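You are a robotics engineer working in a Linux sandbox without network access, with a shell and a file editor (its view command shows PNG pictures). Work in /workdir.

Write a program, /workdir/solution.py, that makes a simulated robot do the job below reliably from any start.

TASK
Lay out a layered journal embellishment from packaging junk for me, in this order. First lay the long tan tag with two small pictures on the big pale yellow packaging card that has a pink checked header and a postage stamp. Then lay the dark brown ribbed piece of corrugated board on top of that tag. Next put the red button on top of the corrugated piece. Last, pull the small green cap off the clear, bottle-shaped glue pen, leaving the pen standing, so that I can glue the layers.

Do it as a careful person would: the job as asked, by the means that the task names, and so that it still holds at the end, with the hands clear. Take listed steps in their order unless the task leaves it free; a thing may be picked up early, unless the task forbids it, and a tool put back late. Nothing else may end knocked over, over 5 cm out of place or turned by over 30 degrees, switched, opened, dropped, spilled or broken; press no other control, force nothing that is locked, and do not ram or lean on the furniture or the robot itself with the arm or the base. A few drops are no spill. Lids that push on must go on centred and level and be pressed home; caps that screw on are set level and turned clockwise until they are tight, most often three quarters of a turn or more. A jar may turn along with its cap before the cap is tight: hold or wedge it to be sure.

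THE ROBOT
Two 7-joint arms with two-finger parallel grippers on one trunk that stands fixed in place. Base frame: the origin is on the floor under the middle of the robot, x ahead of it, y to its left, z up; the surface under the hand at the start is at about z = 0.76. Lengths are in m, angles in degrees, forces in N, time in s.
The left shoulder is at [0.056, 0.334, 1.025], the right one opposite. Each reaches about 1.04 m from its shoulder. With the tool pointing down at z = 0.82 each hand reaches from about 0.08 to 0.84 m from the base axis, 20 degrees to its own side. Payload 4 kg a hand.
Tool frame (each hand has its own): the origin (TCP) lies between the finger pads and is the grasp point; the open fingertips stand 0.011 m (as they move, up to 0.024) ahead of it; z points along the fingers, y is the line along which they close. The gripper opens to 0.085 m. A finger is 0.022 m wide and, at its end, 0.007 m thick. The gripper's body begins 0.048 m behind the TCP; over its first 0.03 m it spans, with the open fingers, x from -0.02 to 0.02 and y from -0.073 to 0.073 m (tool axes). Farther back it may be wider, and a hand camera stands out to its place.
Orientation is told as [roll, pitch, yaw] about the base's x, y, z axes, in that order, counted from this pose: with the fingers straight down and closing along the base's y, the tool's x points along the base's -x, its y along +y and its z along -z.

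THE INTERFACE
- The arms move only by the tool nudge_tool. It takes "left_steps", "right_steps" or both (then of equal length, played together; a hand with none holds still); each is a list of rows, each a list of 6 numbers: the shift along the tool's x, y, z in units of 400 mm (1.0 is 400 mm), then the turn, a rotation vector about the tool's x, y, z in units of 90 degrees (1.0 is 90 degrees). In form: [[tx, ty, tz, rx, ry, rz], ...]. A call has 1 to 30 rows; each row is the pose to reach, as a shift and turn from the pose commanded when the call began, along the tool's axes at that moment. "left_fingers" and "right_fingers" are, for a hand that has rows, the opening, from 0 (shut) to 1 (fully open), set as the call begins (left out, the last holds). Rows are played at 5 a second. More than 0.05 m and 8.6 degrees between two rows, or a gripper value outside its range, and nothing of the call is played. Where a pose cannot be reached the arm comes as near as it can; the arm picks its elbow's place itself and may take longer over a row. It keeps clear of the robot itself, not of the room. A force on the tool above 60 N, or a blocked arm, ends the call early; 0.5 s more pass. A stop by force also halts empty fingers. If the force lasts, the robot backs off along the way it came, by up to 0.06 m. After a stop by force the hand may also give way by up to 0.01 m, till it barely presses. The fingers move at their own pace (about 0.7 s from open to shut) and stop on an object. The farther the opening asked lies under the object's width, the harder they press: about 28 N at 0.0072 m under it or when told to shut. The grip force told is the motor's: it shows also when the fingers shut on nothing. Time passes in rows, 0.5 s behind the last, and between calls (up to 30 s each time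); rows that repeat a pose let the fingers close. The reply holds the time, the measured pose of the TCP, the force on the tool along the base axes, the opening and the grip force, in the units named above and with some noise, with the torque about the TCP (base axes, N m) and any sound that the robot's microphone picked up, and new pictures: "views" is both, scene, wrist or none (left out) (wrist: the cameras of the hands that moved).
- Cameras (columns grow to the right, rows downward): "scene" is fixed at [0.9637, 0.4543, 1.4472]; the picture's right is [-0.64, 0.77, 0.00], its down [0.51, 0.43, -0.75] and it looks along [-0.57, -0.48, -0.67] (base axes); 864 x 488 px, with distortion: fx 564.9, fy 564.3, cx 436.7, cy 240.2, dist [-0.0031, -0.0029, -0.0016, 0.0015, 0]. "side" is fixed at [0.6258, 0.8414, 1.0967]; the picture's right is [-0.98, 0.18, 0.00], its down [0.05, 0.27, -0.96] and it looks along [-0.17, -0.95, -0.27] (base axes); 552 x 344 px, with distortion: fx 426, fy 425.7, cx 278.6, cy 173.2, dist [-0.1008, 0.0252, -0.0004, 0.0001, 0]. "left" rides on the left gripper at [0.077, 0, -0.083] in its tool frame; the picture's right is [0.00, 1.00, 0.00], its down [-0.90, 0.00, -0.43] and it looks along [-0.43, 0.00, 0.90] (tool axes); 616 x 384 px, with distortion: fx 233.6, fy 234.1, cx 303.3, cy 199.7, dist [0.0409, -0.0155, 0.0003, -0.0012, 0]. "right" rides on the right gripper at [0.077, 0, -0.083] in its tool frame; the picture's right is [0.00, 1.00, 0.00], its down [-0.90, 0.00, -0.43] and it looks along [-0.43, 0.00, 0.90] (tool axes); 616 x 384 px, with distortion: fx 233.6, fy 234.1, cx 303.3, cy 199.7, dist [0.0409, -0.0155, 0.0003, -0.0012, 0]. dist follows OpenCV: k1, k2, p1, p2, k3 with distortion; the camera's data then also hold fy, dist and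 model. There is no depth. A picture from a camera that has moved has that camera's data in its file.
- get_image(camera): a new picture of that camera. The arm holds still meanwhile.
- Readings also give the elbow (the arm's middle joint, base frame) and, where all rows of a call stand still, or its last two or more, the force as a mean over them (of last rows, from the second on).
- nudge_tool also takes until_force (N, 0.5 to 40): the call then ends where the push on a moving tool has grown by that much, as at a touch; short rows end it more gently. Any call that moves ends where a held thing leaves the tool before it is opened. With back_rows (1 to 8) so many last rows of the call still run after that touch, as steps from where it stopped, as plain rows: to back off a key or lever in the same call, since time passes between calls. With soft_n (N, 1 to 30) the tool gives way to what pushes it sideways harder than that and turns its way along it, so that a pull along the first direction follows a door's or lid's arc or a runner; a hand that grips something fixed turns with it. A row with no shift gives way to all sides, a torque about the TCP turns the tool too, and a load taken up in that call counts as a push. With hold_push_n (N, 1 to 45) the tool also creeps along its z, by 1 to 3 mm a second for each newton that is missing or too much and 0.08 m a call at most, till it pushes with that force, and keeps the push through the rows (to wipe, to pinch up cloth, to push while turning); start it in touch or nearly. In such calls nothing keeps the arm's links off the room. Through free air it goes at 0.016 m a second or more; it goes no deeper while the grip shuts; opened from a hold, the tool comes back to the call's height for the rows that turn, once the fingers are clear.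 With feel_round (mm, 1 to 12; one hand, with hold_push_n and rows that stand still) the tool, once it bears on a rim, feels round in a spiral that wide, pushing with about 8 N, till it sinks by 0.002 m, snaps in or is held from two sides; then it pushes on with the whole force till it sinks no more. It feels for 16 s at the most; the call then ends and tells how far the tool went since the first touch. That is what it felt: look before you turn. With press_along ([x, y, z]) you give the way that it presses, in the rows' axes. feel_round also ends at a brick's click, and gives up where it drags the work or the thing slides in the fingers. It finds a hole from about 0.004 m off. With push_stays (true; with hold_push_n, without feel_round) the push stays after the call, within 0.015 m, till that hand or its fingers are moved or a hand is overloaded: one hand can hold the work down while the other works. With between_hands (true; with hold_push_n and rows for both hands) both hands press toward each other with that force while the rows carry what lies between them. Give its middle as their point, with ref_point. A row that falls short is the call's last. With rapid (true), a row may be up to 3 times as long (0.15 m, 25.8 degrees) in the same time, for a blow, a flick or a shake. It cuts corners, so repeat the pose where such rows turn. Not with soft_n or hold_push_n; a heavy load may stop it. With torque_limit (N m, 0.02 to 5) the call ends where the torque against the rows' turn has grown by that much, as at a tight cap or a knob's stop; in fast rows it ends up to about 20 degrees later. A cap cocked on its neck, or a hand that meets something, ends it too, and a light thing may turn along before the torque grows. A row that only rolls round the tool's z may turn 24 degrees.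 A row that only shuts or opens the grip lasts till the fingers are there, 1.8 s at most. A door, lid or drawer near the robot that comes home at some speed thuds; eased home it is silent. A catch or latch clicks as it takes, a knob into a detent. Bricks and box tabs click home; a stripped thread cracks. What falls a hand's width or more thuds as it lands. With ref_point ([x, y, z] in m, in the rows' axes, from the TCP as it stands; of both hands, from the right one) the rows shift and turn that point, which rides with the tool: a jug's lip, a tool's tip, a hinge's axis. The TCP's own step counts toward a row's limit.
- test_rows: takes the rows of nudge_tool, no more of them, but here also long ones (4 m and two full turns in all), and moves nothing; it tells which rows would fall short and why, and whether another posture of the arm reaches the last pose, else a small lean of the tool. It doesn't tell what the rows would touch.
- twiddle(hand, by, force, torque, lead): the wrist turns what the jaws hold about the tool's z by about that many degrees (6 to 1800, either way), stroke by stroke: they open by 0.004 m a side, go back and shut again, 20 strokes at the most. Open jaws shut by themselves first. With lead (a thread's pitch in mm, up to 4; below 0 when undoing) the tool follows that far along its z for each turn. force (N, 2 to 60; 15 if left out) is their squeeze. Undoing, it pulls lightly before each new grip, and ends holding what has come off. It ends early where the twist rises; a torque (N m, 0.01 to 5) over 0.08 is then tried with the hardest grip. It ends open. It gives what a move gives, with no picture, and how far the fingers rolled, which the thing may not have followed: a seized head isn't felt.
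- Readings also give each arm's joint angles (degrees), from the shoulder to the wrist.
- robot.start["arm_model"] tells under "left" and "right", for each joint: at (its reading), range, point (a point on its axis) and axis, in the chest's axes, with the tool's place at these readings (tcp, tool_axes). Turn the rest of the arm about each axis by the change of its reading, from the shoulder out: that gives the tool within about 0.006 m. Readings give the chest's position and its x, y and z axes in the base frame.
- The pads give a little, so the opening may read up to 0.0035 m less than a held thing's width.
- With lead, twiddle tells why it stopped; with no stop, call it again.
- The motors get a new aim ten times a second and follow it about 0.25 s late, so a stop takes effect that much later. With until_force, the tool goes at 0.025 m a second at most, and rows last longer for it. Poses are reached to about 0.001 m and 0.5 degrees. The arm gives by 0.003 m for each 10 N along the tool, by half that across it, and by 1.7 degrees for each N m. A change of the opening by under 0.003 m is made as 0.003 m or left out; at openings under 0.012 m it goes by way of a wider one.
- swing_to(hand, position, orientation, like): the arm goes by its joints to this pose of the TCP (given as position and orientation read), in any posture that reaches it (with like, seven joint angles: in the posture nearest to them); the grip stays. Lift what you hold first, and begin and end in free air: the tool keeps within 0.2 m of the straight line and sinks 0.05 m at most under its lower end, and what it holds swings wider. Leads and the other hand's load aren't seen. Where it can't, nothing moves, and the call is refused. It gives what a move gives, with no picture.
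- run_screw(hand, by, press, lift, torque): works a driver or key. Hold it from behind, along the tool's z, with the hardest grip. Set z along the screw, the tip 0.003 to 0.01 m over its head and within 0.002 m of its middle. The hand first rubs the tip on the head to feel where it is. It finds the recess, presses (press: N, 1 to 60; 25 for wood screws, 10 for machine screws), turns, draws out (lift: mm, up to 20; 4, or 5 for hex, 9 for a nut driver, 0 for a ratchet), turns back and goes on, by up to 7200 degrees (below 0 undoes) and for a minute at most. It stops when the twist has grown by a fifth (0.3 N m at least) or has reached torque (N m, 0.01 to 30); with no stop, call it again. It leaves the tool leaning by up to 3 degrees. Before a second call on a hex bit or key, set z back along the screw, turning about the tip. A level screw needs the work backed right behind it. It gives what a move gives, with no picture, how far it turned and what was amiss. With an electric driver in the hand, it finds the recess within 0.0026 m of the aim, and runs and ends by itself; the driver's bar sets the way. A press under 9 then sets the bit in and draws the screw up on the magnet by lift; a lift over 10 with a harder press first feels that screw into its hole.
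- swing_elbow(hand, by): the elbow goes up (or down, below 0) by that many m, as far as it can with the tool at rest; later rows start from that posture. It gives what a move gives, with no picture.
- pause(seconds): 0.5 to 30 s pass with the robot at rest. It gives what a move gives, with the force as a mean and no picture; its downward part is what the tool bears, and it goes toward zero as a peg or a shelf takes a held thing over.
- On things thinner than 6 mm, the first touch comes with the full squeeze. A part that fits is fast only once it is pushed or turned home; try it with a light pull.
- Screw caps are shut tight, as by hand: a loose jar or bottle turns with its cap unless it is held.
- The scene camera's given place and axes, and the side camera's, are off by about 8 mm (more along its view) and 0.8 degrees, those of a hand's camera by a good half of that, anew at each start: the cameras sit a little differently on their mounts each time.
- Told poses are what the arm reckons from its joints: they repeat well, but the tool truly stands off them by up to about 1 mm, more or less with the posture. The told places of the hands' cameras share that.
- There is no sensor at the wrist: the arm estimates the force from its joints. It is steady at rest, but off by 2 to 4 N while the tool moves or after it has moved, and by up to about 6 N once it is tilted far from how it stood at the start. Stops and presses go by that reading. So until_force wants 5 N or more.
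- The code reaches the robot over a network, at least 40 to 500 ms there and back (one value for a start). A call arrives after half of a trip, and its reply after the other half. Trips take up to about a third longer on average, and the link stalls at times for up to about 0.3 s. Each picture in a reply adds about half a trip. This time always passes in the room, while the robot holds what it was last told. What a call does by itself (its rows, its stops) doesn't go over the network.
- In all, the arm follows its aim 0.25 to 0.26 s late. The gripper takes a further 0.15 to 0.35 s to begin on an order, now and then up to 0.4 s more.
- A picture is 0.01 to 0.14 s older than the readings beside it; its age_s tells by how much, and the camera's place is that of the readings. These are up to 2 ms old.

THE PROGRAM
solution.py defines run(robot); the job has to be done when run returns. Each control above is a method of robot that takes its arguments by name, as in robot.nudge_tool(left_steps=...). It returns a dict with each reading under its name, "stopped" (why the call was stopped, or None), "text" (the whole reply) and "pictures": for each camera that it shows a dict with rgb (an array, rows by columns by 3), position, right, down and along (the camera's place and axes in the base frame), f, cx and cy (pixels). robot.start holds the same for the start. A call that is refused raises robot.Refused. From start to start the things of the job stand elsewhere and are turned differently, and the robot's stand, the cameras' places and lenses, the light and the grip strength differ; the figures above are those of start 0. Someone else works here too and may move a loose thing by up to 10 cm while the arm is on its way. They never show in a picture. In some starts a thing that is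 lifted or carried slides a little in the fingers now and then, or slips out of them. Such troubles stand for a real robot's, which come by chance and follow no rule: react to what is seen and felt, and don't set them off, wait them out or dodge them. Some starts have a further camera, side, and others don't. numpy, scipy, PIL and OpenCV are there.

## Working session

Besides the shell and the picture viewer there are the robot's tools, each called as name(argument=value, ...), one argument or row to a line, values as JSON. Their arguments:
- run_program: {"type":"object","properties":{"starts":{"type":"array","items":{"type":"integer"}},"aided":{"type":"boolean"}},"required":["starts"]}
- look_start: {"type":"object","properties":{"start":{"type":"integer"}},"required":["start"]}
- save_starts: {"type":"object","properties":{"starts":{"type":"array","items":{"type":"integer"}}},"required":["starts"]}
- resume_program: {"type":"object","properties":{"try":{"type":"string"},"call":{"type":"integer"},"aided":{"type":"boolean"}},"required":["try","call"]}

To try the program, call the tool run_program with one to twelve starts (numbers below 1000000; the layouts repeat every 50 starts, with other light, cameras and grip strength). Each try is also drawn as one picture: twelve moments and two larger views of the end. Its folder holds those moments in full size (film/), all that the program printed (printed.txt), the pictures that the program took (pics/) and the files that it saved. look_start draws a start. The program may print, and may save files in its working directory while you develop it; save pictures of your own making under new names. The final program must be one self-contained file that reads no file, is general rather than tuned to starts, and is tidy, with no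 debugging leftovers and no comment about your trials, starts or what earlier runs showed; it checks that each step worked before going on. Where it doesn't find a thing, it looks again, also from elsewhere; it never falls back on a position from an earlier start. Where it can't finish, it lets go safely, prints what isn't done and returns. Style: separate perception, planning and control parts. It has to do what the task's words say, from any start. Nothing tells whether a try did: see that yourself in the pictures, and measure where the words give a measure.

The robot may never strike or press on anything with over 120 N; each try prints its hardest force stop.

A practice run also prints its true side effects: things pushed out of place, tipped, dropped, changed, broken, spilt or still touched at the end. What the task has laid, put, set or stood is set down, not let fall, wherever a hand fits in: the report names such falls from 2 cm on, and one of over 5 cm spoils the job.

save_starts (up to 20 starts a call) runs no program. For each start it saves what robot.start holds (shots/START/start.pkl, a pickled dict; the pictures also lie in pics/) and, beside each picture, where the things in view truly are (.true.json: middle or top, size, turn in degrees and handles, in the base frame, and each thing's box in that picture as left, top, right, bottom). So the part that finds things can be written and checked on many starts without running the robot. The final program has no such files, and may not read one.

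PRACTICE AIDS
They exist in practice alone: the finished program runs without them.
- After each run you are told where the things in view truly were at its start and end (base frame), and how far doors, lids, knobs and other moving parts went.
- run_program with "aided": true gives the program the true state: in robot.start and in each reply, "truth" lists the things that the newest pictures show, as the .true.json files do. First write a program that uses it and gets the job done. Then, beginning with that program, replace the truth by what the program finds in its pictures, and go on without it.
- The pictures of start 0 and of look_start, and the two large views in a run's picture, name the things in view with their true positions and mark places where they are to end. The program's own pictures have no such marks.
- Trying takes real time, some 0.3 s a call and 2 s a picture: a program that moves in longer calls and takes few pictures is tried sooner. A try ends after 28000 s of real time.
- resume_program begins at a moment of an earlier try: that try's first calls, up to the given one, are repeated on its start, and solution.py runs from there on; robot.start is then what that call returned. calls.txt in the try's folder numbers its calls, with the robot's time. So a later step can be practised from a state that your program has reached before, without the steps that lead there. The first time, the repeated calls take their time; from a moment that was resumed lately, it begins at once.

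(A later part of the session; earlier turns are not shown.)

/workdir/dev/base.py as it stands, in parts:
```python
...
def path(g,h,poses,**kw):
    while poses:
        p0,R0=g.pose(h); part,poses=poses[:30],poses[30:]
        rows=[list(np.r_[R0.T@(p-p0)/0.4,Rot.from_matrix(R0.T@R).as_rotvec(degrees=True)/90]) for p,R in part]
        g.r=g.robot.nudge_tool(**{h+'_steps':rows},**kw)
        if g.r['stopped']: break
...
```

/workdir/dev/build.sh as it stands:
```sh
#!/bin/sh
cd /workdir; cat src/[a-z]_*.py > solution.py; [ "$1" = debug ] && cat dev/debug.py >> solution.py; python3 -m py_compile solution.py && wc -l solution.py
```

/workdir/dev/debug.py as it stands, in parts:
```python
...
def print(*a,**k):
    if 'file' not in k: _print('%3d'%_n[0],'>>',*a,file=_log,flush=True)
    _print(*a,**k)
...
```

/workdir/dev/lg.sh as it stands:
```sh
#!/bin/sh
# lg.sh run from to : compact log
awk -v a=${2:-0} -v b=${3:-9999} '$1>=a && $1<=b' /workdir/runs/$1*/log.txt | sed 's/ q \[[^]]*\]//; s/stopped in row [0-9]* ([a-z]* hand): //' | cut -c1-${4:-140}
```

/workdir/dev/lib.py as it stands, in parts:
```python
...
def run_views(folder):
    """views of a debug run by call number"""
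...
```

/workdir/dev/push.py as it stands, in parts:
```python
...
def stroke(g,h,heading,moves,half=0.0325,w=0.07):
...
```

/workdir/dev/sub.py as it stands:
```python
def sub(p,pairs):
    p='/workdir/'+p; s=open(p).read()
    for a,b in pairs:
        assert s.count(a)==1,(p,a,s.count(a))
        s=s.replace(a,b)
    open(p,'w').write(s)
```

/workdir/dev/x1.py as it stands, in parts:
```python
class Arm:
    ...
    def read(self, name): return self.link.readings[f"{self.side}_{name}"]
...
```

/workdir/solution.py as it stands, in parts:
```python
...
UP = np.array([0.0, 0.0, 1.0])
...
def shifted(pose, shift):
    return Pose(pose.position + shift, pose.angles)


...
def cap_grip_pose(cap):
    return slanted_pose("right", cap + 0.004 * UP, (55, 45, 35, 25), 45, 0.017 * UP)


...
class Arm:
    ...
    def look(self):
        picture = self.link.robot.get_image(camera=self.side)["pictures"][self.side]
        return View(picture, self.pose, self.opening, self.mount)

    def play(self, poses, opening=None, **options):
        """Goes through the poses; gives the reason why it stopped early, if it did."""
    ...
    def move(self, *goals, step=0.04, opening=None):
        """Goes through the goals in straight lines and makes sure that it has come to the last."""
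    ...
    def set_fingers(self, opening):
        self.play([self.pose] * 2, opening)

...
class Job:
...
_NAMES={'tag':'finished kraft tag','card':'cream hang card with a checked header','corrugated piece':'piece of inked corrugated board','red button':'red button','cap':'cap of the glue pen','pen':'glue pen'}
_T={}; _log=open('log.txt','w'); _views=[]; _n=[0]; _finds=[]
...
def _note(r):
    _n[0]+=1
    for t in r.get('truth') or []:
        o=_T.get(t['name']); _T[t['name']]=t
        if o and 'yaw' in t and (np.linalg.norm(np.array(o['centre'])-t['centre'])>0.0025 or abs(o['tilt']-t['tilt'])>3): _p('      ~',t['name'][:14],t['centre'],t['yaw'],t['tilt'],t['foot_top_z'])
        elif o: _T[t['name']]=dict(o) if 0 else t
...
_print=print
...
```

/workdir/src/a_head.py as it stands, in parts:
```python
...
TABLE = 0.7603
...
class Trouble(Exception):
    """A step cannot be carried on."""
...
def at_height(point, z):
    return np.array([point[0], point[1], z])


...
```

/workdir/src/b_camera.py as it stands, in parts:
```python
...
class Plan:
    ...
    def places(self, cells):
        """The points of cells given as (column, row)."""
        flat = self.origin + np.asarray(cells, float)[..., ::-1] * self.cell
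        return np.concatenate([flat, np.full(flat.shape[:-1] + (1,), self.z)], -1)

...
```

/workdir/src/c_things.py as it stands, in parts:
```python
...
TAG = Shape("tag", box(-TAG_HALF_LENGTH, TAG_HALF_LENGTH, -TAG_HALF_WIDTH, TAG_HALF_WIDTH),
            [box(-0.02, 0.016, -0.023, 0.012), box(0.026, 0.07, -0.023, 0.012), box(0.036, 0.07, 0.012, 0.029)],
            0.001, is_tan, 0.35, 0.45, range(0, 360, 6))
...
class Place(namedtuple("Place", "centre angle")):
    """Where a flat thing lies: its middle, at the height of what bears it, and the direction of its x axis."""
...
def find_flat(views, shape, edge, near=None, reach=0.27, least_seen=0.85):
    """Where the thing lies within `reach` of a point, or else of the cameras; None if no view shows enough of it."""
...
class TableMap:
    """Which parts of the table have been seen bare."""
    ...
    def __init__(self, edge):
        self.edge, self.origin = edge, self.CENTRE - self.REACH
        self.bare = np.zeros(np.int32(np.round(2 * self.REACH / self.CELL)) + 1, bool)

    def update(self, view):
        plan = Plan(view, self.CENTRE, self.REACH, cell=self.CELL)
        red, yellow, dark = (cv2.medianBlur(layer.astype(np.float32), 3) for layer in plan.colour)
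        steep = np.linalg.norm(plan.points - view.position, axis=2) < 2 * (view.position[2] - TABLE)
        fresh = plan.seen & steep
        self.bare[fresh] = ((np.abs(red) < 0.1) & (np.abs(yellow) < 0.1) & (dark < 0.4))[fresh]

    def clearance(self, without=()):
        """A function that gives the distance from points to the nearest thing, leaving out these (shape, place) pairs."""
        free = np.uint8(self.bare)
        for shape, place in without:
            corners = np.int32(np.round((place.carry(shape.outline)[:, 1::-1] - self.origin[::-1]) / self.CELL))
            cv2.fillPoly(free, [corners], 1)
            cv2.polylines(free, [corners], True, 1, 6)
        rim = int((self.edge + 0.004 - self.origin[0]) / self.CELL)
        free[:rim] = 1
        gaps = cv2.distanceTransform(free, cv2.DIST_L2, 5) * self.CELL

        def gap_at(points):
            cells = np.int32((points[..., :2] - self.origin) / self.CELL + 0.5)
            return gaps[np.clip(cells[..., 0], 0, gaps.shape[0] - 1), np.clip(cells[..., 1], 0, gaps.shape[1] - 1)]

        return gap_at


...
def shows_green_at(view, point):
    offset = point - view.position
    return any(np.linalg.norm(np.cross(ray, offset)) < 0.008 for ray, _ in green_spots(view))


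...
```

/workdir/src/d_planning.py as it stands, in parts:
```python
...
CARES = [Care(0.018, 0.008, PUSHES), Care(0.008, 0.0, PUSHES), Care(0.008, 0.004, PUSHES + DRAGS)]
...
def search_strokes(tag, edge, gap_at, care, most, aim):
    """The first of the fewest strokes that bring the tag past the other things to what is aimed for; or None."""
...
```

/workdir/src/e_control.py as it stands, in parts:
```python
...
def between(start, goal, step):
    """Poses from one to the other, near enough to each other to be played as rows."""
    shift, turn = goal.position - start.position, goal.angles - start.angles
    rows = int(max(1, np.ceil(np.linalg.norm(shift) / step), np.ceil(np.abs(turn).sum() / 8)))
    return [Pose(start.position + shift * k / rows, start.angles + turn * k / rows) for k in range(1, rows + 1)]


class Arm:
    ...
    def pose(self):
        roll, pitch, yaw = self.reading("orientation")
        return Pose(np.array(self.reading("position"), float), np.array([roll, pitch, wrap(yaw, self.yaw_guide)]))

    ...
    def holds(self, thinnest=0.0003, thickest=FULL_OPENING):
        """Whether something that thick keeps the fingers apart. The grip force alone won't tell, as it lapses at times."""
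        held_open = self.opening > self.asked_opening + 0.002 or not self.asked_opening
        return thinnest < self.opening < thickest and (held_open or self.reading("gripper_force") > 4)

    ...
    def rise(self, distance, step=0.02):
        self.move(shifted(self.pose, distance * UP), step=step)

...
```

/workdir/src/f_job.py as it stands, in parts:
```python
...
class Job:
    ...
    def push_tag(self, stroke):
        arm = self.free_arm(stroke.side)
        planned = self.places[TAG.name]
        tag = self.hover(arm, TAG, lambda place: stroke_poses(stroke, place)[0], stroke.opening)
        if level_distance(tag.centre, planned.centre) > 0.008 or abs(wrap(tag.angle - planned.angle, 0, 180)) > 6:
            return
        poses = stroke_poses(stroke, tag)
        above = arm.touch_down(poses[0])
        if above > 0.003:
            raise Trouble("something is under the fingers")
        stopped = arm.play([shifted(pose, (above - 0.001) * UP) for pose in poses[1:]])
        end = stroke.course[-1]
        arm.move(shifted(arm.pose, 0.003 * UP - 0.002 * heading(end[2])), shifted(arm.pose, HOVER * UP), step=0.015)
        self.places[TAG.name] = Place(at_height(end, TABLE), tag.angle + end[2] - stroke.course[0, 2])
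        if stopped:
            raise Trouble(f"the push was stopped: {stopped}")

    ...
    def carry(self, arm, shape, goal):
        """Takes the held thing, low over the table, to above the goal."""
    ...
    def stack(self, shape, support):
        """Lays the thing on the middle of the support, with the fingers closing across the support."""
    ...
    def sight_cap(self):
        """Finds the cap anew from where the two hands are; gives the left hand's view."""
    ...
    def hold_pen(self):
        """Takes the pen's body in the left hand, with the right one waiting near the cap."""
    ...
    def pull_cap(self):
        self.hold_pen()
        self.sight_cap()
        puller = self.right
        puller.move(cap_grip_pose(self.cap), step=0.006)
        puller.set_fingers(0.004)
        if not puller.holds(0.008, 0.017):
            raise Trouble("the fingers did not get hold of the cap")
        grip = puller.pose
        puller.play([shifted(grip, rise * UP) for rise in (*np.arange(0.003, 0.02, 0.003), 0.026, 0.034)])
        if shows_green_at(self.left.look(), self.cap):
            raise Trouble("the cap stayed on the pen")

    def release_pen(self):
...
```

resume_program(
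  try="033_start22",
  call=143,
  aided=true,
)

```text
start 22: the program ran to its end; ended at 357 s after 18 calls; force stops 0; side effects: glue pen is still touched; glue pen/cap is still touched; picture: runs/034_start22/film.png
truly, at the start (base frame, m): finished kraft tag middle [0.508, -0.226, 0.761], turned 180.0 degrees; cream hang card with a checked header middle [0.777, 0.145, 0.762], turned -85.0 degrees; piece of inked corrugated board middle [0.52, 0.032, 0.761], turned 142.0 degrees; red button middle [0.581, 0.126, 0.761], turned 23.0 degrees; glue pen middle [0.836, 0.032, 0.818], turned -116.0 degrees; blue button middle [0.565, 0.27, 0.761], turned -90.0 degrees; strip of white gauze middle [0.695, -0.28, 0.761], its own corners [[0.673, -0.21, 0.761], [0.681, -0.355, 0.76], [0.717, -0.353, 0.76], [0.707, -0.207, 0.762]], 96% lying open; short white slip of paper middle [0.65, -0.45, 0.76], its own corners [[0.641, -0.439, 0.76], [0.657, -0.461, 0.76], [0.662, -0.458, 0.76], [0.662, -0.458, 0.76]], 100% lying open; strip of peeled liner middle [0.8, -0.18, 0.76], turned -90.0 degrees; rose-gold stapler middle [0.779, -0.061, 0.774], turned 13.0 degrees
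truly, at the end (base frame, m): finished kraft tag middle [0.758, 0.145, 0.762], turned -173.0 degrees; cream hang card with a checked header middle [0.778, 0.145, 0.762], turned -85.0 degrees; piece of inked corrugated board middle [0.763, 0.14, 0.764], turned 109.0 degrees; glue pen middle [0.836, 0.031, 0.819], turned -111.0 degrees; cap of the glue pen middle [0.84, 0.035, 0.889], turned -112.0 degrees; aged tan card middle [0.839, 0.035, 0.761], turned -135.0 degrees; strip of tape backing middle [0.862, 0.023, 0.762], its own corners [[0.853, 0.034, 0.763], [0.863, 0.008, 0.762], [0.871, 0.01, 0.762], [0.86, 0.038, 0.763]], 100% lying open; thin torn strip middle [0.892, 0.051, 0.76], its own corners [[0.88, 0.07, 0.76], [0.896, 0.027, 0.76], [0.9, 0.027, 0.76], [0.897, 0.053, 0.76]], 100% lying open; stapler arm middle [0.78, -0.028, 0.774], turned to -0.0 degrees (shut 0.0, open 7.0); brown kraft card middle [0.81, -0.039, 0.76], turned -56.0 degrees; scrap of clear film middle [0.918, 0.035, 0.761], its own corners [[0.901, 0.053, 0.761], [0.91, 0.013, 0.761], [0.939, 0.02, 0.761], [0.92, 0.056, 0.761]], 100% lying open; angular white scrap middle [0.913, -0.002, 0.76], turned -71.0 degrees; staple magazine middle [0.777, -0.05, 0.774], turned to -0.0 degrees (shut 0.0, open 4.0); rose-gold stapler middle [0.779, -0.061, 0.774], turned 13.0 degrees; small postmarked scrap middle [0.921, -0.032, 0.761], turned -76.0 degrees; big white backing board middle [0.942, 0.08, 0.76], turned -57.0 degrees
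truly, parts that move: barcode flap of the game carton turns from -5 (shut) to 150 (open) degrees: -0 at the start, -0.3 to -0 on the way, -0.3 at the end; punch lever turns from 0 (shut) to 22 (open) degrees: -0 at the start, -0 to -0 on the way, -0 at the end; staple magazine turns from 0 (shut) to 4 (open) degrees: -0 at the start, -0 to -0 on the way, -0 at the end; stapler arm turns from 0 (shut) to 7 (open) degrees: -0 at the start, -0 to -0 on the way, -0 at the end; blue side tab of the game carton turns from -5 (shut) to 150 (open) degrees: -0 at the start, -0.1 to -0 on the way, -0.1 at the end
] R [0.829, 0.022, 0.8882] [-1.4, -0.6, -2.7] 0.0109 pen ([0.837, 0.032, 0.82], -113.0, 5, 0.762) cap [0.839, 0.036, 0.873] card [0.777, 0.145, 0.762]
4 L [0.8346, 0.0362, 0.826] [-0.6, 1.2, 6.4] R [0.8296, 0.0218, 0.8906] [-2.1, -0.5, -5.8] 0.0105 pen ([0.837, 0.032, 0.822], -112.0, 5, 0.764) cap [0.84, 0.035, 0.875] card [0.777, 0.145, 0.762]
5 L [0.8347, 0.0356, 0.8276] [-0.8, 1.3, 8.6] R [0.8292, 0.0214, 0.8924] [-1.2, -0.4, -7.6] 0.0105 pen ([0.837, 0.031, 0.824], -112.0, 5, 0.766) cap [0.84, 0.035, 0.877] card [0.777, 0.145, 0.762]
6 L [0.8339, 0.0366, 0.8223] [-2.2, -0.1, 2.3] R [0.8295, 0.0213, 0.895] [0.4, 1.1, -0.1] 0.0105 pen ([0.837, 0.032, 0.819], -111.0, 4, 0.761) cap [0.84, 0.035, 0.879] card [0.778, 0.145, 0.762]
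7 L [0.8334, 0.0356, 0.8222] [-2.3, -0.1, 2.2] R [0.8298, 0.0215, 0.8957] [0.1, 0.8, -0.1] 0.0105 pen ([0.836, 0.031, 0.819], -111.0, 4, 0.761) cap [0.84, 0.035, 0.88] card [0.778, 0.145, 0.762]
8 L [0.8334, 0.0356, 0.8222] [-2.3, -0.1, 2.2] R [0.8297, 0.0215, 0.8958] [0.3, 1.0, 0.0] 0.0105 pen ([0.836, 0.031, 0.819], -111.0, 4, 0.761) cap [0.84, 0.035, 0.88] card [0.778, 0.145, 0.762]
9 L [0.8334, 0.0356, 0.8222] [-2.2, -0.1, 2.2] R [0.8285, 0.0213, 0.8967] [0.1, 1.2, 0.0] 0.0105 pen ([0.836, 0.031, 0.819], -111.0, 4, 0.761) cap [0.839, 0.035, 0.881] card [0.778, 0.145, 0.762]
10 L [0.8334, 0.0356, 0.8222] [-2.2, -0.2, 2.1] R [0.8299, 0.0212, 0.8984] [0.5, 0.5, 0.3] 0.0105 pen ([0.836, 0.031, 0.819], -111.0, 4, 0.761) cap [0.84, 0.035, 0.883] card [0.778, 0.145, 0.762]
11 L [0.8334, 0.0356, 0.8222] [-2.5, 0.2, 2.1] R [0.8284, 0.0214, 0.8997] [0.1, 0.4, 0.1] 0.0105 pen ([0.836, 0.031, 0.819], -111.0, 4, 0.761) cap [0.839, 0.035, 0.884] card [0.778, 0.145, 0.762]
12 L [0.8334, 0.0356, 0.8222] [-2.5, 0.2, 2.0] R [0.8297, 0.0213, 0.9008] [0.2, 0.9, -0.5] 0.0105 pen ([0.836, 0.031, 0.819], -111.0, 4, 0.761) cap [0.84, 0.035, 0.885] card [0.778, 0.145, 0.762]
13 L [0.8334, 0.0356, 0.8222] [-2.5, 0.2, 2.0] R [0.8293, 0.0217, 0.902] [0.3, 0.8, -0.6] 0.0105 pen ([0.836, 0.031, 0.819], -111.0, 4, 0.761) cap [0.84, 0.035, 0.886] card [0.778, 0.145, 0.762]
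14 L [0.8334, 0.0356, 0.8222] [-2.5, 0.2, 2.0] R [0.8293, 0.0215, 0.9028] [0.2, 0.7, -0.8] 0.0105 pen ([0.836, 0.031, 0.819], -111.0, 4, 0.761) cap [0.84, 0.035, 0.887] card [0.778, 0.145, 0.762]
15 L [0.8334, 0.0356, 0.8222] [-2.5, 0.2, 2.0] R [0.8294, 0.0212, 0.9048] [-0.5, 1.3, -0.7] 0.0105 pen ([0.836, 0.031, 0.819], -111.0, 4, 0.761) cap [0.84, 0.035, 0.889] card [0.778, 0.145, 0.762]
```

```bash
cd /workdir && cat > dev/e14.py <<'E'
def _st(tag):
    g=lambda n:_T.get(n) and (_T[n]['centre'],_T[n].get('yaw'),_T[n].get('tilt'),_T[n].get('foot_top_z',[0])[0])
    r=job.link.readings
    _print(tag,'L',r['left_position'],r['left_wrist_force'],'R',r['right_position'],r['right_wrist_force'],r['right_grip_width'],'pen',g('glue pen'),'card',g(_NAMES['card']) and g(_NAMES['card'])[0])
def run(robot):
    global job
    _note(robot.start); _n[0]=0
    job=Job(robot); job.cap=np.array([0.8357,0.0317,0.8673]); job.left.yaw_guide=120; job.right.yaw_guide=-125
    p=job.right
    p.move(cap_grip_pose(job.cap),step=0.006)
    p.set_fingers(0.004); _st('shut')
    grip=p.pose
    p.play([shifted(grip, rise * UP) for rise in (*np.arange(0.003, 0.02, 0.003), 0.026, 0.034)]); _st('pulled')
    job.left.look(); _st('end')
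E
dev/build.sh debug && cat dev/e14.py >> solution.py
```

```text
1563 solution.py
```

resume_program(
  try="033_start22",
  call=143,
  aided=true,
)

```text
start 22: the program ran to its end; ended at 339 s after 4 calls; force stops 0; side effects: glue pen is still touched; glue pen/cap is still touched; picture: runs/035_start22/film.png
truly, at the start (base frame, m): finished kraft tag middle [0.508, -0.226, 0.761], turned 180.0 degrees; cream hang card with a checked header middle [0.777, 0.145, 0.762], turned -85.0 degrees; piece of inked corrugated board middle [0.52, 0.032, 0.761], turned 142.0 degrees; red button middle [0.581, 0.126, 0.761], turned 23.0 degrees; glue pen middle [0.836, 0.032, 0.818], turned -116.0 degrees; blue button middle [0.565, 0.27, 0.761], turned -90.0 degrees; strip of white gauze middle [0.695, -0.28, 0.761], its own corners [[0.673, -0.21, 0.761], [0.681, -0.355, 0.76], [0.717, -0.353, 0.76], [0.707, -0.207, 0.762]], 96% lying open; short white slip of paper middle [0.65, -0.45, 0.76], its own corners [[0.641, -0.439, 0.76], [0.657, -0.461, 0.76], [0.662, -0.458, 0.76], [0.662, -0.458, 0.76]], 100% lying open; strip of peeled liner middle [0.8, -0.18, 0.76], turned -90.0 degrees; rose-gold stapler middle [0.779, -0.061, 0.774], turned 13.0 degrees
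truly, at the end (base frame, m): finished kraft tag middle [0.758, 0.146, 0.763], turned -172.0 degrees; cream hang card with a checked header middle [0.778, 0.145, 0.762], turned -85.0 degrees; piece of inked corrugated board middle [0.763, 0.14, 0.764], turned 110.0 degrees; red button middle [0.763, 0.146, 0.767], turned 52.0 degrees; glue pen middle [0.836, 0.032, 0.819], turned -111.0 degrees; cap of the glue pen middle [0.839, 0.034, 0.9], turned -112.0 degrees; aged tan card middle [0.838, 0.035, 0.761], turned -135.0 degrees; strip of tape backing middle [0.862, 0.023, 0.762], its own corners [[0.853, 0.035, 0.763], [0.863, 0.008, 0.763], [0.871, 0.01, 0.763], [0.859, 0.038, 0.763]], 100% lying open; thin torn strip middle [0.892, 0.051, 0.76], its own corners [[0.879, 0.07, 0.76], [0.896, 0.027, 0.76], [0.9, 0.027, 0.76], [0.897, 0.053, 0.76]], 100% lying open; stapler arm middle [0.78, -0.028, 0.775], turned to -0.0 degrees (shut 0.0, open 7.0); brown kraft card middle [0.81, -0.039, 0.761], turned -56.0 degrees; scrap of clear film middle [0.918, 0.035, 0.761], its own corners [[0.901, 0.053, 0.761], [0.91, 0.013, 0.761], [0.939, 0.02, 0.761], [0.92, 0.056, 0.761]], 100% lying open; angular white scrap middle [0.913, -0.002, 0.761], turned -71.0 degrees; staple magazine middle [0.777, -0.05, 0.775], turned to -0.0 degrees (shut 0.0, open 4.0); rose-gold stapler middle [0.779, -0.061, 0.775], turned 13.0 degrees; small postmarked scrap middle [0.921, -0.032, 0.762], turned -76.0 degrees
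truly, parts that move: stapler arm turns from 0 (shut) to 7 (open) degrees: -0 at the start, -0 to -0 on the way, -0 at the end; staple magazine turns from 0 (shut) to 4 (open) degrees: -0 at the start, -0 to -0 on the way, -0 at the end
shut L [0.8343, 0.0375, 0.8232] [-0.8, 2.0, 3.1] R [0.8288, 0.0214, 0.8869] [-2.1, -1.1, 3.6] 0.0112 pen ([0.837, 0.034, 0.819], -112.0, 2, 0.761) card [0.778, 0.145, 0.762]
pulled L [0.8333, 0.0358, 0.8228] [-3.8, 0.5, 2.5] R [0.8299, 0.0214, 0.9165] [-0.1, 0.9, 0.3] 0.0109 pen ([0.836, 0.032, 0.819], -111.0, 2, 0.761) card [0.778, 0.145, 0.762]
end L [0.8333, 0.0358, 0.8228] [-3.8, 0.5, 2.5] R [0.8299, 0.0214, 0.9165] [-0.1, 0.9, 0.3] 0.0109 pen ([0.836, 0.032, 0.819], -111.0, 2, 0.761) card [0.778, 0.145, 0.762]
```

```bash
cd /workdir && dev/lg.sh 033_start27 20 135 150 | grep -E ">>|~|find|plan" | head -70
```

```text
 26    find tag 0.27 [0.537, -0.399, 0.76] 195 err [-2.4, 2.5] -0.3
 26    find card 0.27 [0.715, 0.095, 0.76] 6 err [-2.4, 0.3] 0.9
 26    find corrugated piece 0.27 [0.45, 0.027, 0.76] 171 err [-3.1, 0.1] 0.3
 26    find red button 0.27 [0.54, -0.092, 0.76] 0 err [0.3, 0.6] 0.0
 26    find cap [0.7863, -0.019, 0.8683] err [1.3, 0.0, -2.7]
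 26 >> Done: looking over the table.
 28    find card 0.03 [0.723, 0.097, 0.76] 5 err [5.8, 0.9] 0.2
 32    find tag 0.03 [0.536, -0.4, 0.76] 195 err [-2.1, 3.7] -0.6
 34    find tag 0.03 [0.537, -0.4, 0.76] 195 err [-2.2, 3.7] -0.6
 34    plan ('right', 0.066, [[0.537, -0.4, 464.937], [0.51, -0.346, 487.737]])
 36    find tag 0.05 [0.536, -0.401, 0.76] 195 err [-1.8, 4.7] -0.5
 40       ~ finished kraft [0.505, -0.349, 0.761] -141.0 0 [0.76, 0.763]
 43    find tag 0.03 [0.507, -0.348, 0.76] 219 err [-0.8, 2.1] -0.6
 43    plan ('right', 0.066, [[0.507, -0.348, 488.933], [0.4, -0.336, 578.933]])
 45    find tag 0.05 [0.508, -0.348, 0.76] 219 err [-1.0, 2.9] -0.5
 49       ~ finished kraft [0.412, -0.345, 0.761] -55.0 0 [0.76, 0.763]
 50       ~ finished kraft [0.409, -0.348, 0.761] -51.0 0 [0.76, 0.763]
 53    find tag 0.03 [0.407, -0.347, 0.76] 309 err [0.8, 2.0] -1.1
 53    plan None
 55    find red button 0.03 [0.541, -0.093, 0.76] 0 err [0.5, -0.0] 0.0
 57    find corrugated piece 0.03 [0.45, 0.027, 0.76] 171 err [-2.5, 0.4] 0.4
 57 >> Trouble: no way was found to slide the tag.
 61    find card 0.03 [0.723, 0.097, 0.76] 5 err [6.0, 1.1] 0.4
 65    find tag 0.03 [0.408, -0.347, 0.76] 309 err [1.0, 2.1] -1.0
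 67    find tag 0.03 [0.408, -0.347, 0.76] 309 err [1.0, 2.1] -1.1
 67    plan ('right', 0.066, [[0.408, -0.347, 399.427], [0.417, -0.339, 399.427]])
 69    find tag 0.05 [0.408, -0.346, 0.76] 309 err [0.6, 2.7] -1.2
 73       ~ finished kraft [0.417, -0.341, 0.761] -50.0 0 [0.76, 0.763]
 76    find tag 0.03 [0.417, -0.339, 0.76] 310 err [0.6, 2.5] -0.9
 76    plan ('right', 0.044, [[0.417, -0.339, 489.634], [0.378, -0.293, 489.634]])
 78    find tag 0.05 [0.417, -0.34, 0.76] 310 err [1.4, 2.2] -1.0
 82       ~ finished kraft [0.376, -0.296, 0.761] -53.0 0 [0.76, 0.763]
 85    find tag 0.03 [0.375, -0.294, 0.76] 306 err [-0.1, 2.8] -1.1
 92       ~ finished kraft [0.38, -0.302, 0.781] -53.0 16 [0.759, 0.803]
 93       ~ finished kraft [0.38, -0.303, 0.785] -53.0 19 [0.759, 0.81]
 94       ~ finished kraft [0.38, -0.302, 0.797] -53.0 22 [0.768, 0.826]
 96    find card 0.12 [0.715, 0.096, 0.76] 6 err [-2.1, 1.3] 0.7
 97       ~ finished kraft [0.555, 0.078, 0.799] 7.0 23 [0.77, 0.828]
 98    find card 0.12 [0.715, 0.097, 0.76] 5 err [-2.1, 1.6] 0.5
 98    find tag 0.04 [0.555, 0.081, 0.828] 7 err [2.0, 4.7] -0.8
 99       ~ finished kraft [0.719, 0.095, 0.797] 6.0 23 [0.768, 0.826]
100       ~ finished kraft [0.721, 0.095, 0.788] 6.0 20 [0.762, 0.814]
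101       ~ finished kraft [0.719, 0.094, 0.783] 6.0 16 [0.762, 0.805]
102       ~ finished kraft [0.717, 0.093, 0.772] 7.0 7 [0.762, 0.782]
103       ~ finished kraft [0.717, 0.093, 0.763] 7.0 1 [0.761, 0.766]
108    find tag 0.03 [0.713, 0.095, 0.762] 7 err [-1.8, 3.7] -0.3
109    find card 0.05 [0.723, 0.097, 0.76] 5 err [6.0, 1.1] -0.1
109 >> Done: laying the tag on the card.
113    find corrugated piece 0.03 [0.45, 0.027, 0.76] 171 err [-2.5, 0.5] 0.4
117    find tag 0.03 [0.713, 0.095, 0.762] 7 err [-1.9, 3.7] -0.3
119    find corrugated piece 0.05 [0.451, 0.026, 0.76] 171 err [-4.0, 0.6] 0.3
125       ~ piece of inked [0.446, 0.021, 0.779] 93.0 1 [0.775, 0.782]
126       ~ piece of inked [0.55, 0.068, 0.779] 109.0 1 [0.775, 0.782]
127       ~ piece of inked [0.709, 0.089, 0.779] 109.0 1 [0.776, 0.782]
128       ~ piece of inked [0.709, 0.088, 0.772] 109.0 1 [0.769, 0.776]
129       ~ piece of inked [0.709, 0.088, 0.764] 109.0 1 [0.76, 0.767]
134    find corrugated piece 0.03 [0.712, 0.095, 0.763] 187 err [-4.0, 1.0] -0.2
```

View /workdir/runs/033_start27/film.png

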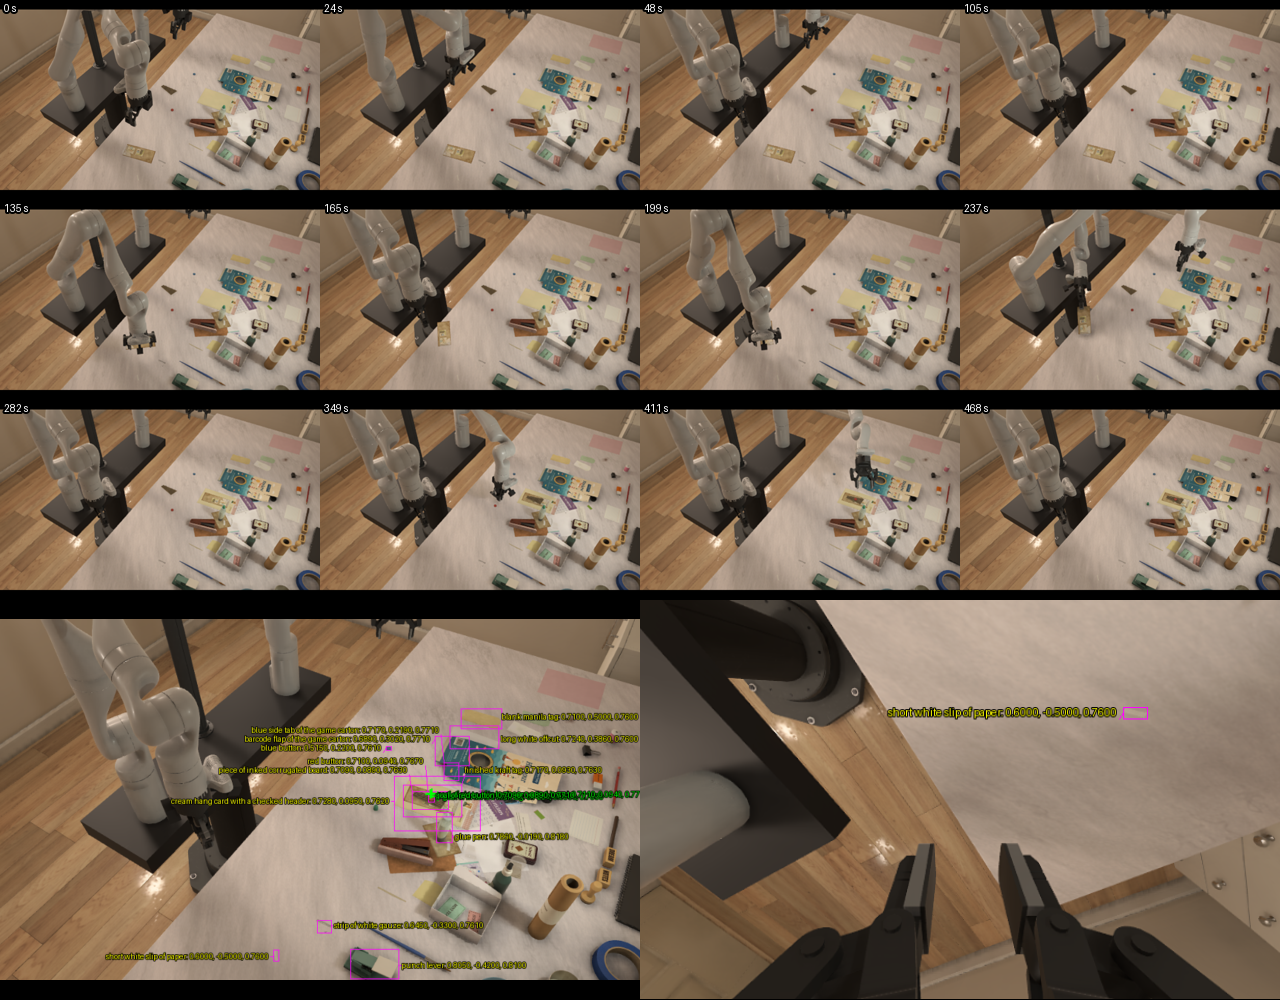

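```bash
cd /workdir && cat dev/lib.py | head -60; cat dev/t_loop.py | head -60
```

```text
import pickle,sys,json,time,glob
exec(''.join(open(f).read() for f in sorted(glob.glob('/workdir/src/[a-z]_*.py'))))
sys.path.insert(0,'/workdir/dev'); from mont import mont
np.set_printoptions(precision=4,suppress=True,linewidth=200)
NAMES={'tag':'finished kraft tag','card':'cream hang card with a checked header','corrugated piece':'piece of inked corrugated board','red button':'red button'}
def true_place(shape,T):
    t=T.get(NAMES[shape.name])
    if t is None: return None
    c=np.array(t['centre']); a=t['yaw']
    if shape is TAG: return Place(Place(c,a).carry(np.array([-0.003,-0.002])),a-0.7)
    if shape is PIECE: return Place(Place(c,a+78).carry(np.array([-0.0003,-0.0068])),a+78)
    if shape is CARD: return Place(Place(c,a+90).carry(np.array([-0.011,0])),a+90)
    return Place(c,0)
def err(shape,p,t):
    return np.r_[t.local(at_height(p.centre,t.centre[2]))*1000,0 if shape is BUTTON else wrap(p.angle-t.angle,0,180 if shape is CARD else 360)]
def start_views(s):
    S=pickle.load(open(f'/workdir/shots/{s}/start.pkl','rb'))
    T={t['name']:t for c in('scene','left','right') for t in json.load(open(f'/workdir/shots/{s}/pics/000_{c}.true.json'))['things']}
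    return [View(S['pictures'][h],Pose(np.array(S[h+'_position']),np.array(S[h+'_orientation'])),0.0853,np.zeros(6)) for h in('left','right')],T

def run_views(folder):
    """views of a debug run by call number"""
    import re
    V=pickle.load(open(folder+'/views.pkl','rb')); out={}
    files=sorted(f for f in glob.glob(folder+'/pics/*.png') if not f.split('/')[-1].startswith('000'))
    last={d['side']:d['mount'] for d in V}
    for d,f in zip(V,files):
        pic=dict(d['pic']); pic['rgb']=cv2.imread(f)[...,::-1].copy()
        v=View(pic,Pose(*d['hand']),d['opening'],last[d['side']]); v.T=d['T']; v.file=f; v.n=d['n']; v.side=d['side']; out[d['n']]=v
    return out
def show_plan(plan,shape=None,places=(),scale=2):
    im=plan.rgb[...,::-1].copy(); im[~plan.seen]//=3
    ims=[im]
    if shape is not None:
        f=shape.colour(*plan.colour)*plan.seen
        ims.append(cv2.cvtColor(np.uint8(127+127*f),cv2.COLOR_GRAY2BGR))
    out=[]
    for im in ims:
        im=cv2.resize(im,None,fx=scale,fy=scale,interpolation=cv2.INTER_NEAREST)
        for p,c in zip(places,[(0,0,255),(0,255,0),(255,0,0)]):
            if p is None: continue
            pts=((p.carry(shape.outline)[:,:2]-plan.origin)/plan.cell+0.5)[:,::-1]*scale
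            cv2.polylines(im,[np.int32(pts*16)],True,c,1,cv2.LINE_AA,4)
        out.append(im[::-1,::-1])
    return np.hstack(out)
exec(open('/workdir/dev/lib.py').read())
from multiprocessing import Pool
def world(s):
    views,T=start_views(s%30); edge=T[NAMES['card']]['centre'][0]-0.377; cy=T[NAMES['card']]['centre'][1]
    M=TableMap(edge); P=M.origin+np.stack(np.meshgrid(np.arange(M.bare.shape[0]),np.arange(M.bare.shape[1]),indexing='ij'),-1)*M.CELL
    M.bare=(P[...,0]<edge+0.31)&(np.abs(P[...,1])<0.55)&~((P[...,0]>edge+0.27)&(P[...,1]>cy-0.07))
    b=np.uint8(M.bare)
    for sh in(PIECE,BUTTON):
        cv2.fillPoly(b,[np.int32((true_place(sh,T).carry(sh.outline)[:,1::-1]-M.origin[::-1])/M.CELL)],0)
    cv2.circle(b,tuple(int(x) for x in ((np.array([edge+0.165,cy+0.125])-M.origin)/M.CELL)[::-1]),4,0,-1)
    M.bare=b>0; return edge,M.clearance(),true_place(TAG,T)
def one(s):
    rng=np.random.default_rng(s); edge,gap,tag=world(s)
    if s>=30:
        for _ in range(100):
            t2=Place(tag.centre+rng.uniform(0.04,0.1)*heading(rng.uniform(0,360)),tag.angle+rng.uniform(-25,25))
            c=t2.carry(np.array([(x*0.071,y*0.031) for x in np.linspace(-1,1,9) for y in(-1,0,1)]))
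            if c[:,0].min()>edge+0.005 and gap(c).min()>0.004: tag=t2; break
    line='%2d d=%.3f y=%.2f a=%4.0f '%(s,tag.centre[0]-edge,tag.centre[1],wrap(tag.angle,0,180)); t=time.process_time(); st=None
    for k in range(14):
        if ready_to_grip(tag,edge): line+='ready'; break
        st=plan_push(tag,edge,gap,st) if HYST else plan_push(tag,edge,gap)
        if st is None: line+='NONE'; k=99; break
        e=st.course[-1]; turn=e[2]-st.course[0,2]; n=len(st.course)-1
        if st.lead<=0: e=st.course[0]+(e-st.course[0])*(n+1)/n*rng.uniform(0.4,0.95)
        tag=Place(np.r_[e[:2]+rng.normal(0,0.002+0.0001*n,2),TABLE],tag.angle+turn+rng.normal(0,1.3))
        line+='[%s%s %d %+d] '%(st.side[0],'D' if st.lead<=0 else 'S' if st.opening<0.05 else 'L',6*n,turn)
    return k,line+' %.0fs'%(time.process_time()-t)
import inspect
HYST=len(inspect.signature(plan_push).parameters)>3
if __name__=='__main__':
    cv2.setNumThreads(1)
    with Pool() as p: R=p.map(one,range(int(sys.argv[1])),1)
    print(np.bincount([min(k,14) for k,_ in R]))
    for k,l in R:
        if k>=6 or 'D' in l: print(l)
```

```bash
cd /workdir && cat > /tmp/t27.py <<'E'
exec(open('/workdir/dev/lib.py').read())
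V=run_views('/workdir/runs/033_start27'); edge=0.35
import re
edge=float([l.split()[-1] for l in open('/workdir/runs/033_start27/log.txt') if ' edge ' in l][0]); print(edge)
M=TableMap(edge)
for v in sorted([v for n,v in V.items() if n<=26],key=lambda v:-v.position[2]): M.update(v)
ims=[]
for n in (28,32,34,43,53,55,57,61,65,67):
    M.update(V[n])
    if n in (53,67):
        tag=find_flat([V[n]],TAG,edge,np.array([0.407,-0.347,TABLE]),0.03,0.75); print(tag)
        gap=M.clearance([(TAG,tag)])
        for care in CARES:
            for aim in (at_the_edge,on_the_way):
                s=search_strokes(tag,edge,gap,care,5,aim); print(n,care.margin,care.outermost,aim.__name__,s and (s.side,s.lead,s.to_follow,s.course[[0,-1]].round(3).tolist()))
        P=M.origin+np.stack(np.meshgrid(np.arange(M.bare.shape[0]),np.arange(M.bare.shape[1]),indexing='ij'),-1)*M.CELL
        g=np.uint8(np.clip(gap(P)/0.04,0,1)*255)[60:260,90:330]
        ims.append(cv2.resize(g[::-1,::-1],None,fx=2,fy=2))
cv2.imwrite('/tmp/o.png',np.hstack(ims))
E
python3 /tmp/t27.py
```

```text
0.3514918571678609
Place(centre=array([ 0.4075, -0.3469,  0.7603]), angle=np.float64(309.42291393514057))
53 0.018 0.008 at_the_edge None
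53 0.018 0.008 on_the_way None
53 0.008 0.0 at_the_edge None
53 0.008 0.0 on_the_way None
53 0.008 0.004 at_the_edge None
53 0.008 0.004 on_the_way ('right', 0.0, 3, [[0.407, -0.347, 579.423], [0.403, -0.351, 579.423]])
Place(centre=array([ 0.4076, -0.3469,  0.7603]), angle=np.float64(309.4094442885))
67 0.018 0.008 at_the_edge None
67 0.018 0.008 on_the_way None
67 0.008 0.0 at_the_edge None
67 0.008 0.0 on_the_way None
67 0.008 0.004 at_the_edge ('right', 0.0, 1, [[0.408, -0.347, 399.409], [0.417, -0.339, 399.409]])
67 0.008 0.004 on_the_way ('right', 0.0, 1, [[0.408, -0.347, 399.409], [0.426, -0.332, 399.409]])
```

View /tmp/o.png

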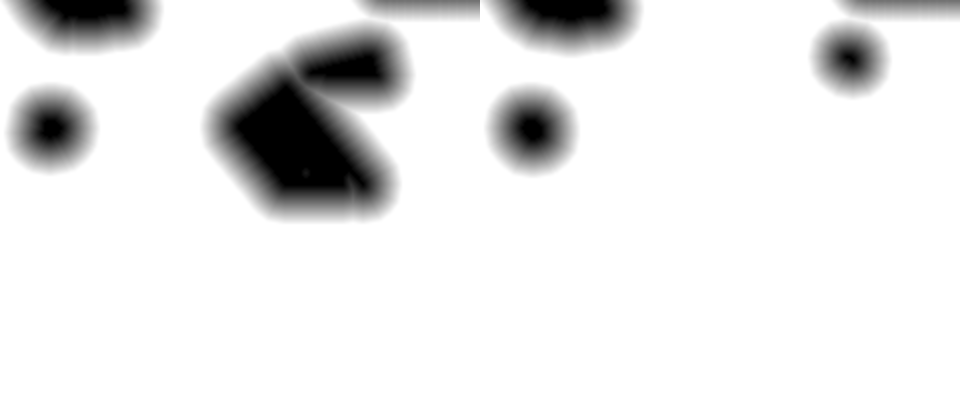

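```bash
cd /workdir && python3 - <<'E'
import glob,re
for f in sorted(glob.glob('runs/0*/log.txt')):
    n=int(f[5:8])
    if n in (24,25,26,27,29,30,31,32): continue
    L=open(f).read().split('\n'); card=None
    for i,l in enumerate(L):
        m=re.search(r'find card \S+ \[(\S+), (\S+),',l)
        if m: card=(float(m[1]),float(m[2]))
        if 'left the tool' in l and '>>' not in l:
            m=re.search(r't(\d+) (\S+) (\w) \[(\S+), (\S+), (\S+)\].* w (\S+) .*row (\d+)',l)
            prev=[x for x in L[:i] if re.search(r' t\d+ ',x)][-1]
            p=re.search(r't(\d+) (\S+) (\w) \[(\S+), (\S+), (\S+)\].* w (\S+)',prev)
            if m and card: print(f[5:17],m[2][:22],'row',m[8],'w',p[7],'prev',p[2][:16],'moved %.0f'%(1000*((float(m[4])-float(p[4]))**2+(float(m[5])-float(p[5]))**2)**.5),'to card %.0f %.0f'%(1000*(float(m[4])-card[0]),1000*(float(m[5])-card[1])))
E
```

```text
017_start4/l move<carry<put row 6 w 0.0155 prev move<rise<pick moved 144 to card -212 -202
022_start5/l move<put_cap_down<atte row 11 w 0.0111 prev pull_cap<attempt moved 181 to card -126 -132
023_start10/ move<carry<stack row 11 w 0.0392 prev move<rise<pick moved 188 to card -164 -27
023_start9/l move<carry<stack row 6 w 0.0392 prev move<rise<pick moved 104 to card -155 -126
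023_start9/l move<carry<stack row 7 w 0.0392 prev move<rise<pick moved 162 to card -169 -25
028_start11/ move<carry<stack row 4 w 0.0156 prev move<rise<pick moved 92 to card -153 12
028_start13/ touch_down<lower_cap<p row 5 w 0.0111 prev move<lower_cap<p moved 1 to card -140 -126
028_start15/ touch_down<put<stack row 6 w 0.0389 prev touch_down<put<s moved 1 to card -11 -2
028_start17/ move<carry<stack row 12 w 0.0387 prev move<rise<pick moved 157 to card -161 -62
028_start19/ move<carry<stack row 5 w 0.0156 prev move<rise<pick moved 98 to card -249 -78
033_start15/ move<lower_cap<put_cap row 10 w 0.0097 prev pull_cap<attempt moved 192 to card -138 -125
033_start23/ move<carry<stack row 6 w 0.0156 prev move<rise<pick moved 102 to card -170 -31
033_start24/ move<carry<stack row 4 w 0.0156 prev move<rise<pick moved 60 to card -167 -24
033_start26/ move<carry<stack row 8 w 0.0388 prev move<rise<pick moved 195 to card -157 -21
033_start26/ move<carry<stack row 1 w 0.0091 prev move<rise<pick moved 3 to card -306 -14
033_start27/ move<carry<stack row 4 w 0.0157 prev move<rise<pick moved 73 to card -177 -117
033_start29/ move<carry<put row 5 w 0.0384 prev move<carry<stack moved 108 to card -45 -5
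```

```bash
cd /workdir && cat dev/sub.py && python3 - <<'E'
import sys; sys.path.insert(0,'dev')
from sub import sub
sub('src/c_things.py',[('''    def clearance(self, without=()):
        """A function that gives the distance from points to the nearest thing, leaving out these (shape, place) pairs."""
        free = np.uint8(self.bare)
        for shape, place in without:
            corners = np.int32(np.round((place.carry(shape.outline)[:, 1::-1] - self.origin[::-1]) / self.CELL))
            cv2.fillPoly(free, [corners], 1)
            cv2.polylines(free, [corners], True, 1, 6)
        rim = int((self.edge + 0.004 - self.origin[0]) / self.CELL)
''','''    def bare_without(self, things):
        """The parts that would be bare without these things, given as (shape, place) pairs."""
        bare = self.bare.copy()
        for shape, place in things:
            corners = np.int32(np.round((place.carry(shape.outline)[:, 1::-1] - self.origin[::-1]) / self.CELL))
            cv2.fillPoly(bare, [corners], 1)
            cv2.polylines(bare, [corners], True, 1, 6)
        return bare

    def take_away(self, shape, place):
        self.bare = self.bare_without([(shape, place)])

    def clearance(self, without=()):
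        """A function that gives the distance from points to the nearest thing other than these."""
        free = self.bare_without(without)
        rim = int((self.edge + 0.004 - self.origin[0]) / self.CELL)
'''),("self.bare = np.zeros(np.int32(np.round(2 * self.REACH / self.CELL)) + 1, bool)","self.bare = np.zeros(np.int32(np.round(2 * self.REACH / self.CELL)) + 1, np.uint8)")])
sub('src/f_job.py',[('''        self.places[TAG.name] = Place(at_height(end, TABLE), tag.angle + end[2] - stroke.course[0, 2])
''','''        self.map.take_away(TAG, tag)
        self.places[TAG.name] = Place(at_height(end, TABLE), tag.angle + end[2] - stroke.course[0, 2])
'''),
('''        self.hold_pen()
        self.sight_cap()
        puller = self.right
        puller.move(cap_grip_pose(self.cap), step=0.006)
        puller.set_fingers(0.004)
        if not puller.holds(0.008, 0.017):
            raise Trouble("the fingers did not get hold of the cap")
        grip = puller.pose
        puller.play([shifted(grip, rise * UP) for rise in (*np.arange(0.003, 0.02, 0.003), 0.026, 0.034)])
        if shows_green_at(self.left.look(), self.cap):
            raise Trouble("the cap stayed on the pen")
''','''        """The holding arm springs back as the cap comes off, so meanwhile it keeps the pen just clear of the papers."""
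        self.hold_pen()
        holder, puller, standing = self.left, self.right, self.left.pose
        try:
            holder.rise(0.006, 0.002)
            self.sight_cap()
            puller.move(cap_grip_pose(self.cap), step=0.006)
            puller.set_fingers(0.004)
            if not (puller.holds(0.008, 0.017) and holder.holds()):
                raise Trouble("the fingers did not get hold of the cap")
            grip = puller.pose
            puller.play([shifted(grip, rise * UP) for rise in (*np.arange(0.003, 0.02, 0.003), 0.026, 0.034)])
            if shows_green_at(holder.look(), self.cap):
                raise Trouble("the cap stayed on the pen")
        finally:
            self.cap = self.cap - (holder.pose.position - standing.position)
            holder.play(between(holder.pose, standing, 0.0015))
''')])
E
dev/lg.sh 032_start12 1 30 | grep -E "mount|edge"; dev/lg.sh 032_start11 1 30 | grep -E "mount|edge"; dev/lg.sh 032_start11 0 999 170| grep -E ">>" | head -30
```

```text
def sub(p,pairs):
    p='/workdir/'+p; s=open(p).read()
    for a,b in pairs:
        assert s.count(a)==1,(p,a,s.count(a))
        s=s.replace(a,b)
    open(p,'w').write(s)
 10    mount [-2.5 -0.1 -0.1] [ 0.17  0.5  -0.22] 628
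 20    mount [-0.9  4.8 -8.2] [-0.11 -0.1  -0.25] 472
 20    edge 0.35094351598030027
 10    mount [ 2.9  0.5 -5.8] [ 0.07 -0.17  0.19] 965
 20    mount [1.4 1.3 3.8] [-0.12 -0.26  0.12] 701
 20    edge 0.30143753340632784
 94 >> DROPPED corrugated piece (0.06, 0, 0) tag[0.679, 0.146, 0.764, 7.0] car[0.677, 0.145, 0.762, -85.0] cor[0.615, 0.145, 0.763, -72.0] red[0.42, 0.255, 0.761, 147.0]
117 >>   AFTER 2 tag[0.679, 0.145, 0.763, 7.0] car[0.677, 0.145, 0.762, -85.0] cor[0.674, 0.151, 0.764, -72.0] red[0.42, 0.255, 0.761, 147.0]
135 >> DROPPED red button (0.047, 0, 0) tag[0.679, 0.145, 0.763, 7.0] car[0.677, 0.145, 0.762, -85.0] cor[0.674, 0.151, 0.764, -72.0] red[0.627, 0.14, 0.765, 179.0]
146 >> Trouble: the fingers did not get hold of the red button.
171 >> Trouble: the red button did not end on the middle of the corrugated piece.
177 >>   AFTER 3 tag[0.68, 0.144, 0.764, 5.0] car[0.677, 0.144, 0.762, -84.0] cor[0.675, 0.151, 0.764, -74.0] red[0.672, 0.15, 0.767, -165.0]
194 >> DROPPED red button (0.1, 0, 0) tag[0.678, 0.139, 0.763, 4.0] car[0.677, 0.143, 0.762, -84.0] cor[0.672, 0.145, 0.764, -75.0] red[0.57, 0.136, 0.762, -141.0]
216 >>   AFTER 2 tag[0.677, 0.143, 0.763, 2.0] car[0.677, 0.144, 0.762, -85.0] cor[0.672, 0.15, 0.764, -77.0] red[0.67, 0.141, 0.767, -147.0]
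233 >> DROPPED red button (0.08, 0, 0) tag[0.673, 0.136, 0.763, 2.0] car[0.677, 0.143, 0.762, -85.0] cor[0.666, 0.141, 0.764, -77.0] red[0.586, 0.14, 0.763, -117.0]
244 >> Trouble: the fingers did not get hold of the red button.
258 >> Trouble: the fingers did not get hold of the red button.
272 >> Trouble: the fingers did not get hold of the red button.
286 >> Trouble: the fingers did not get hold of the red button.
300 >> Trouble: the fingers did not get hold of the red button.
314 >> Trouble: the fingers did not get hold of the red button.
328 >> Trouble: the fingers did not get hold of the red button.
331 >> FAILED the fingers did not get hold of the red button
```

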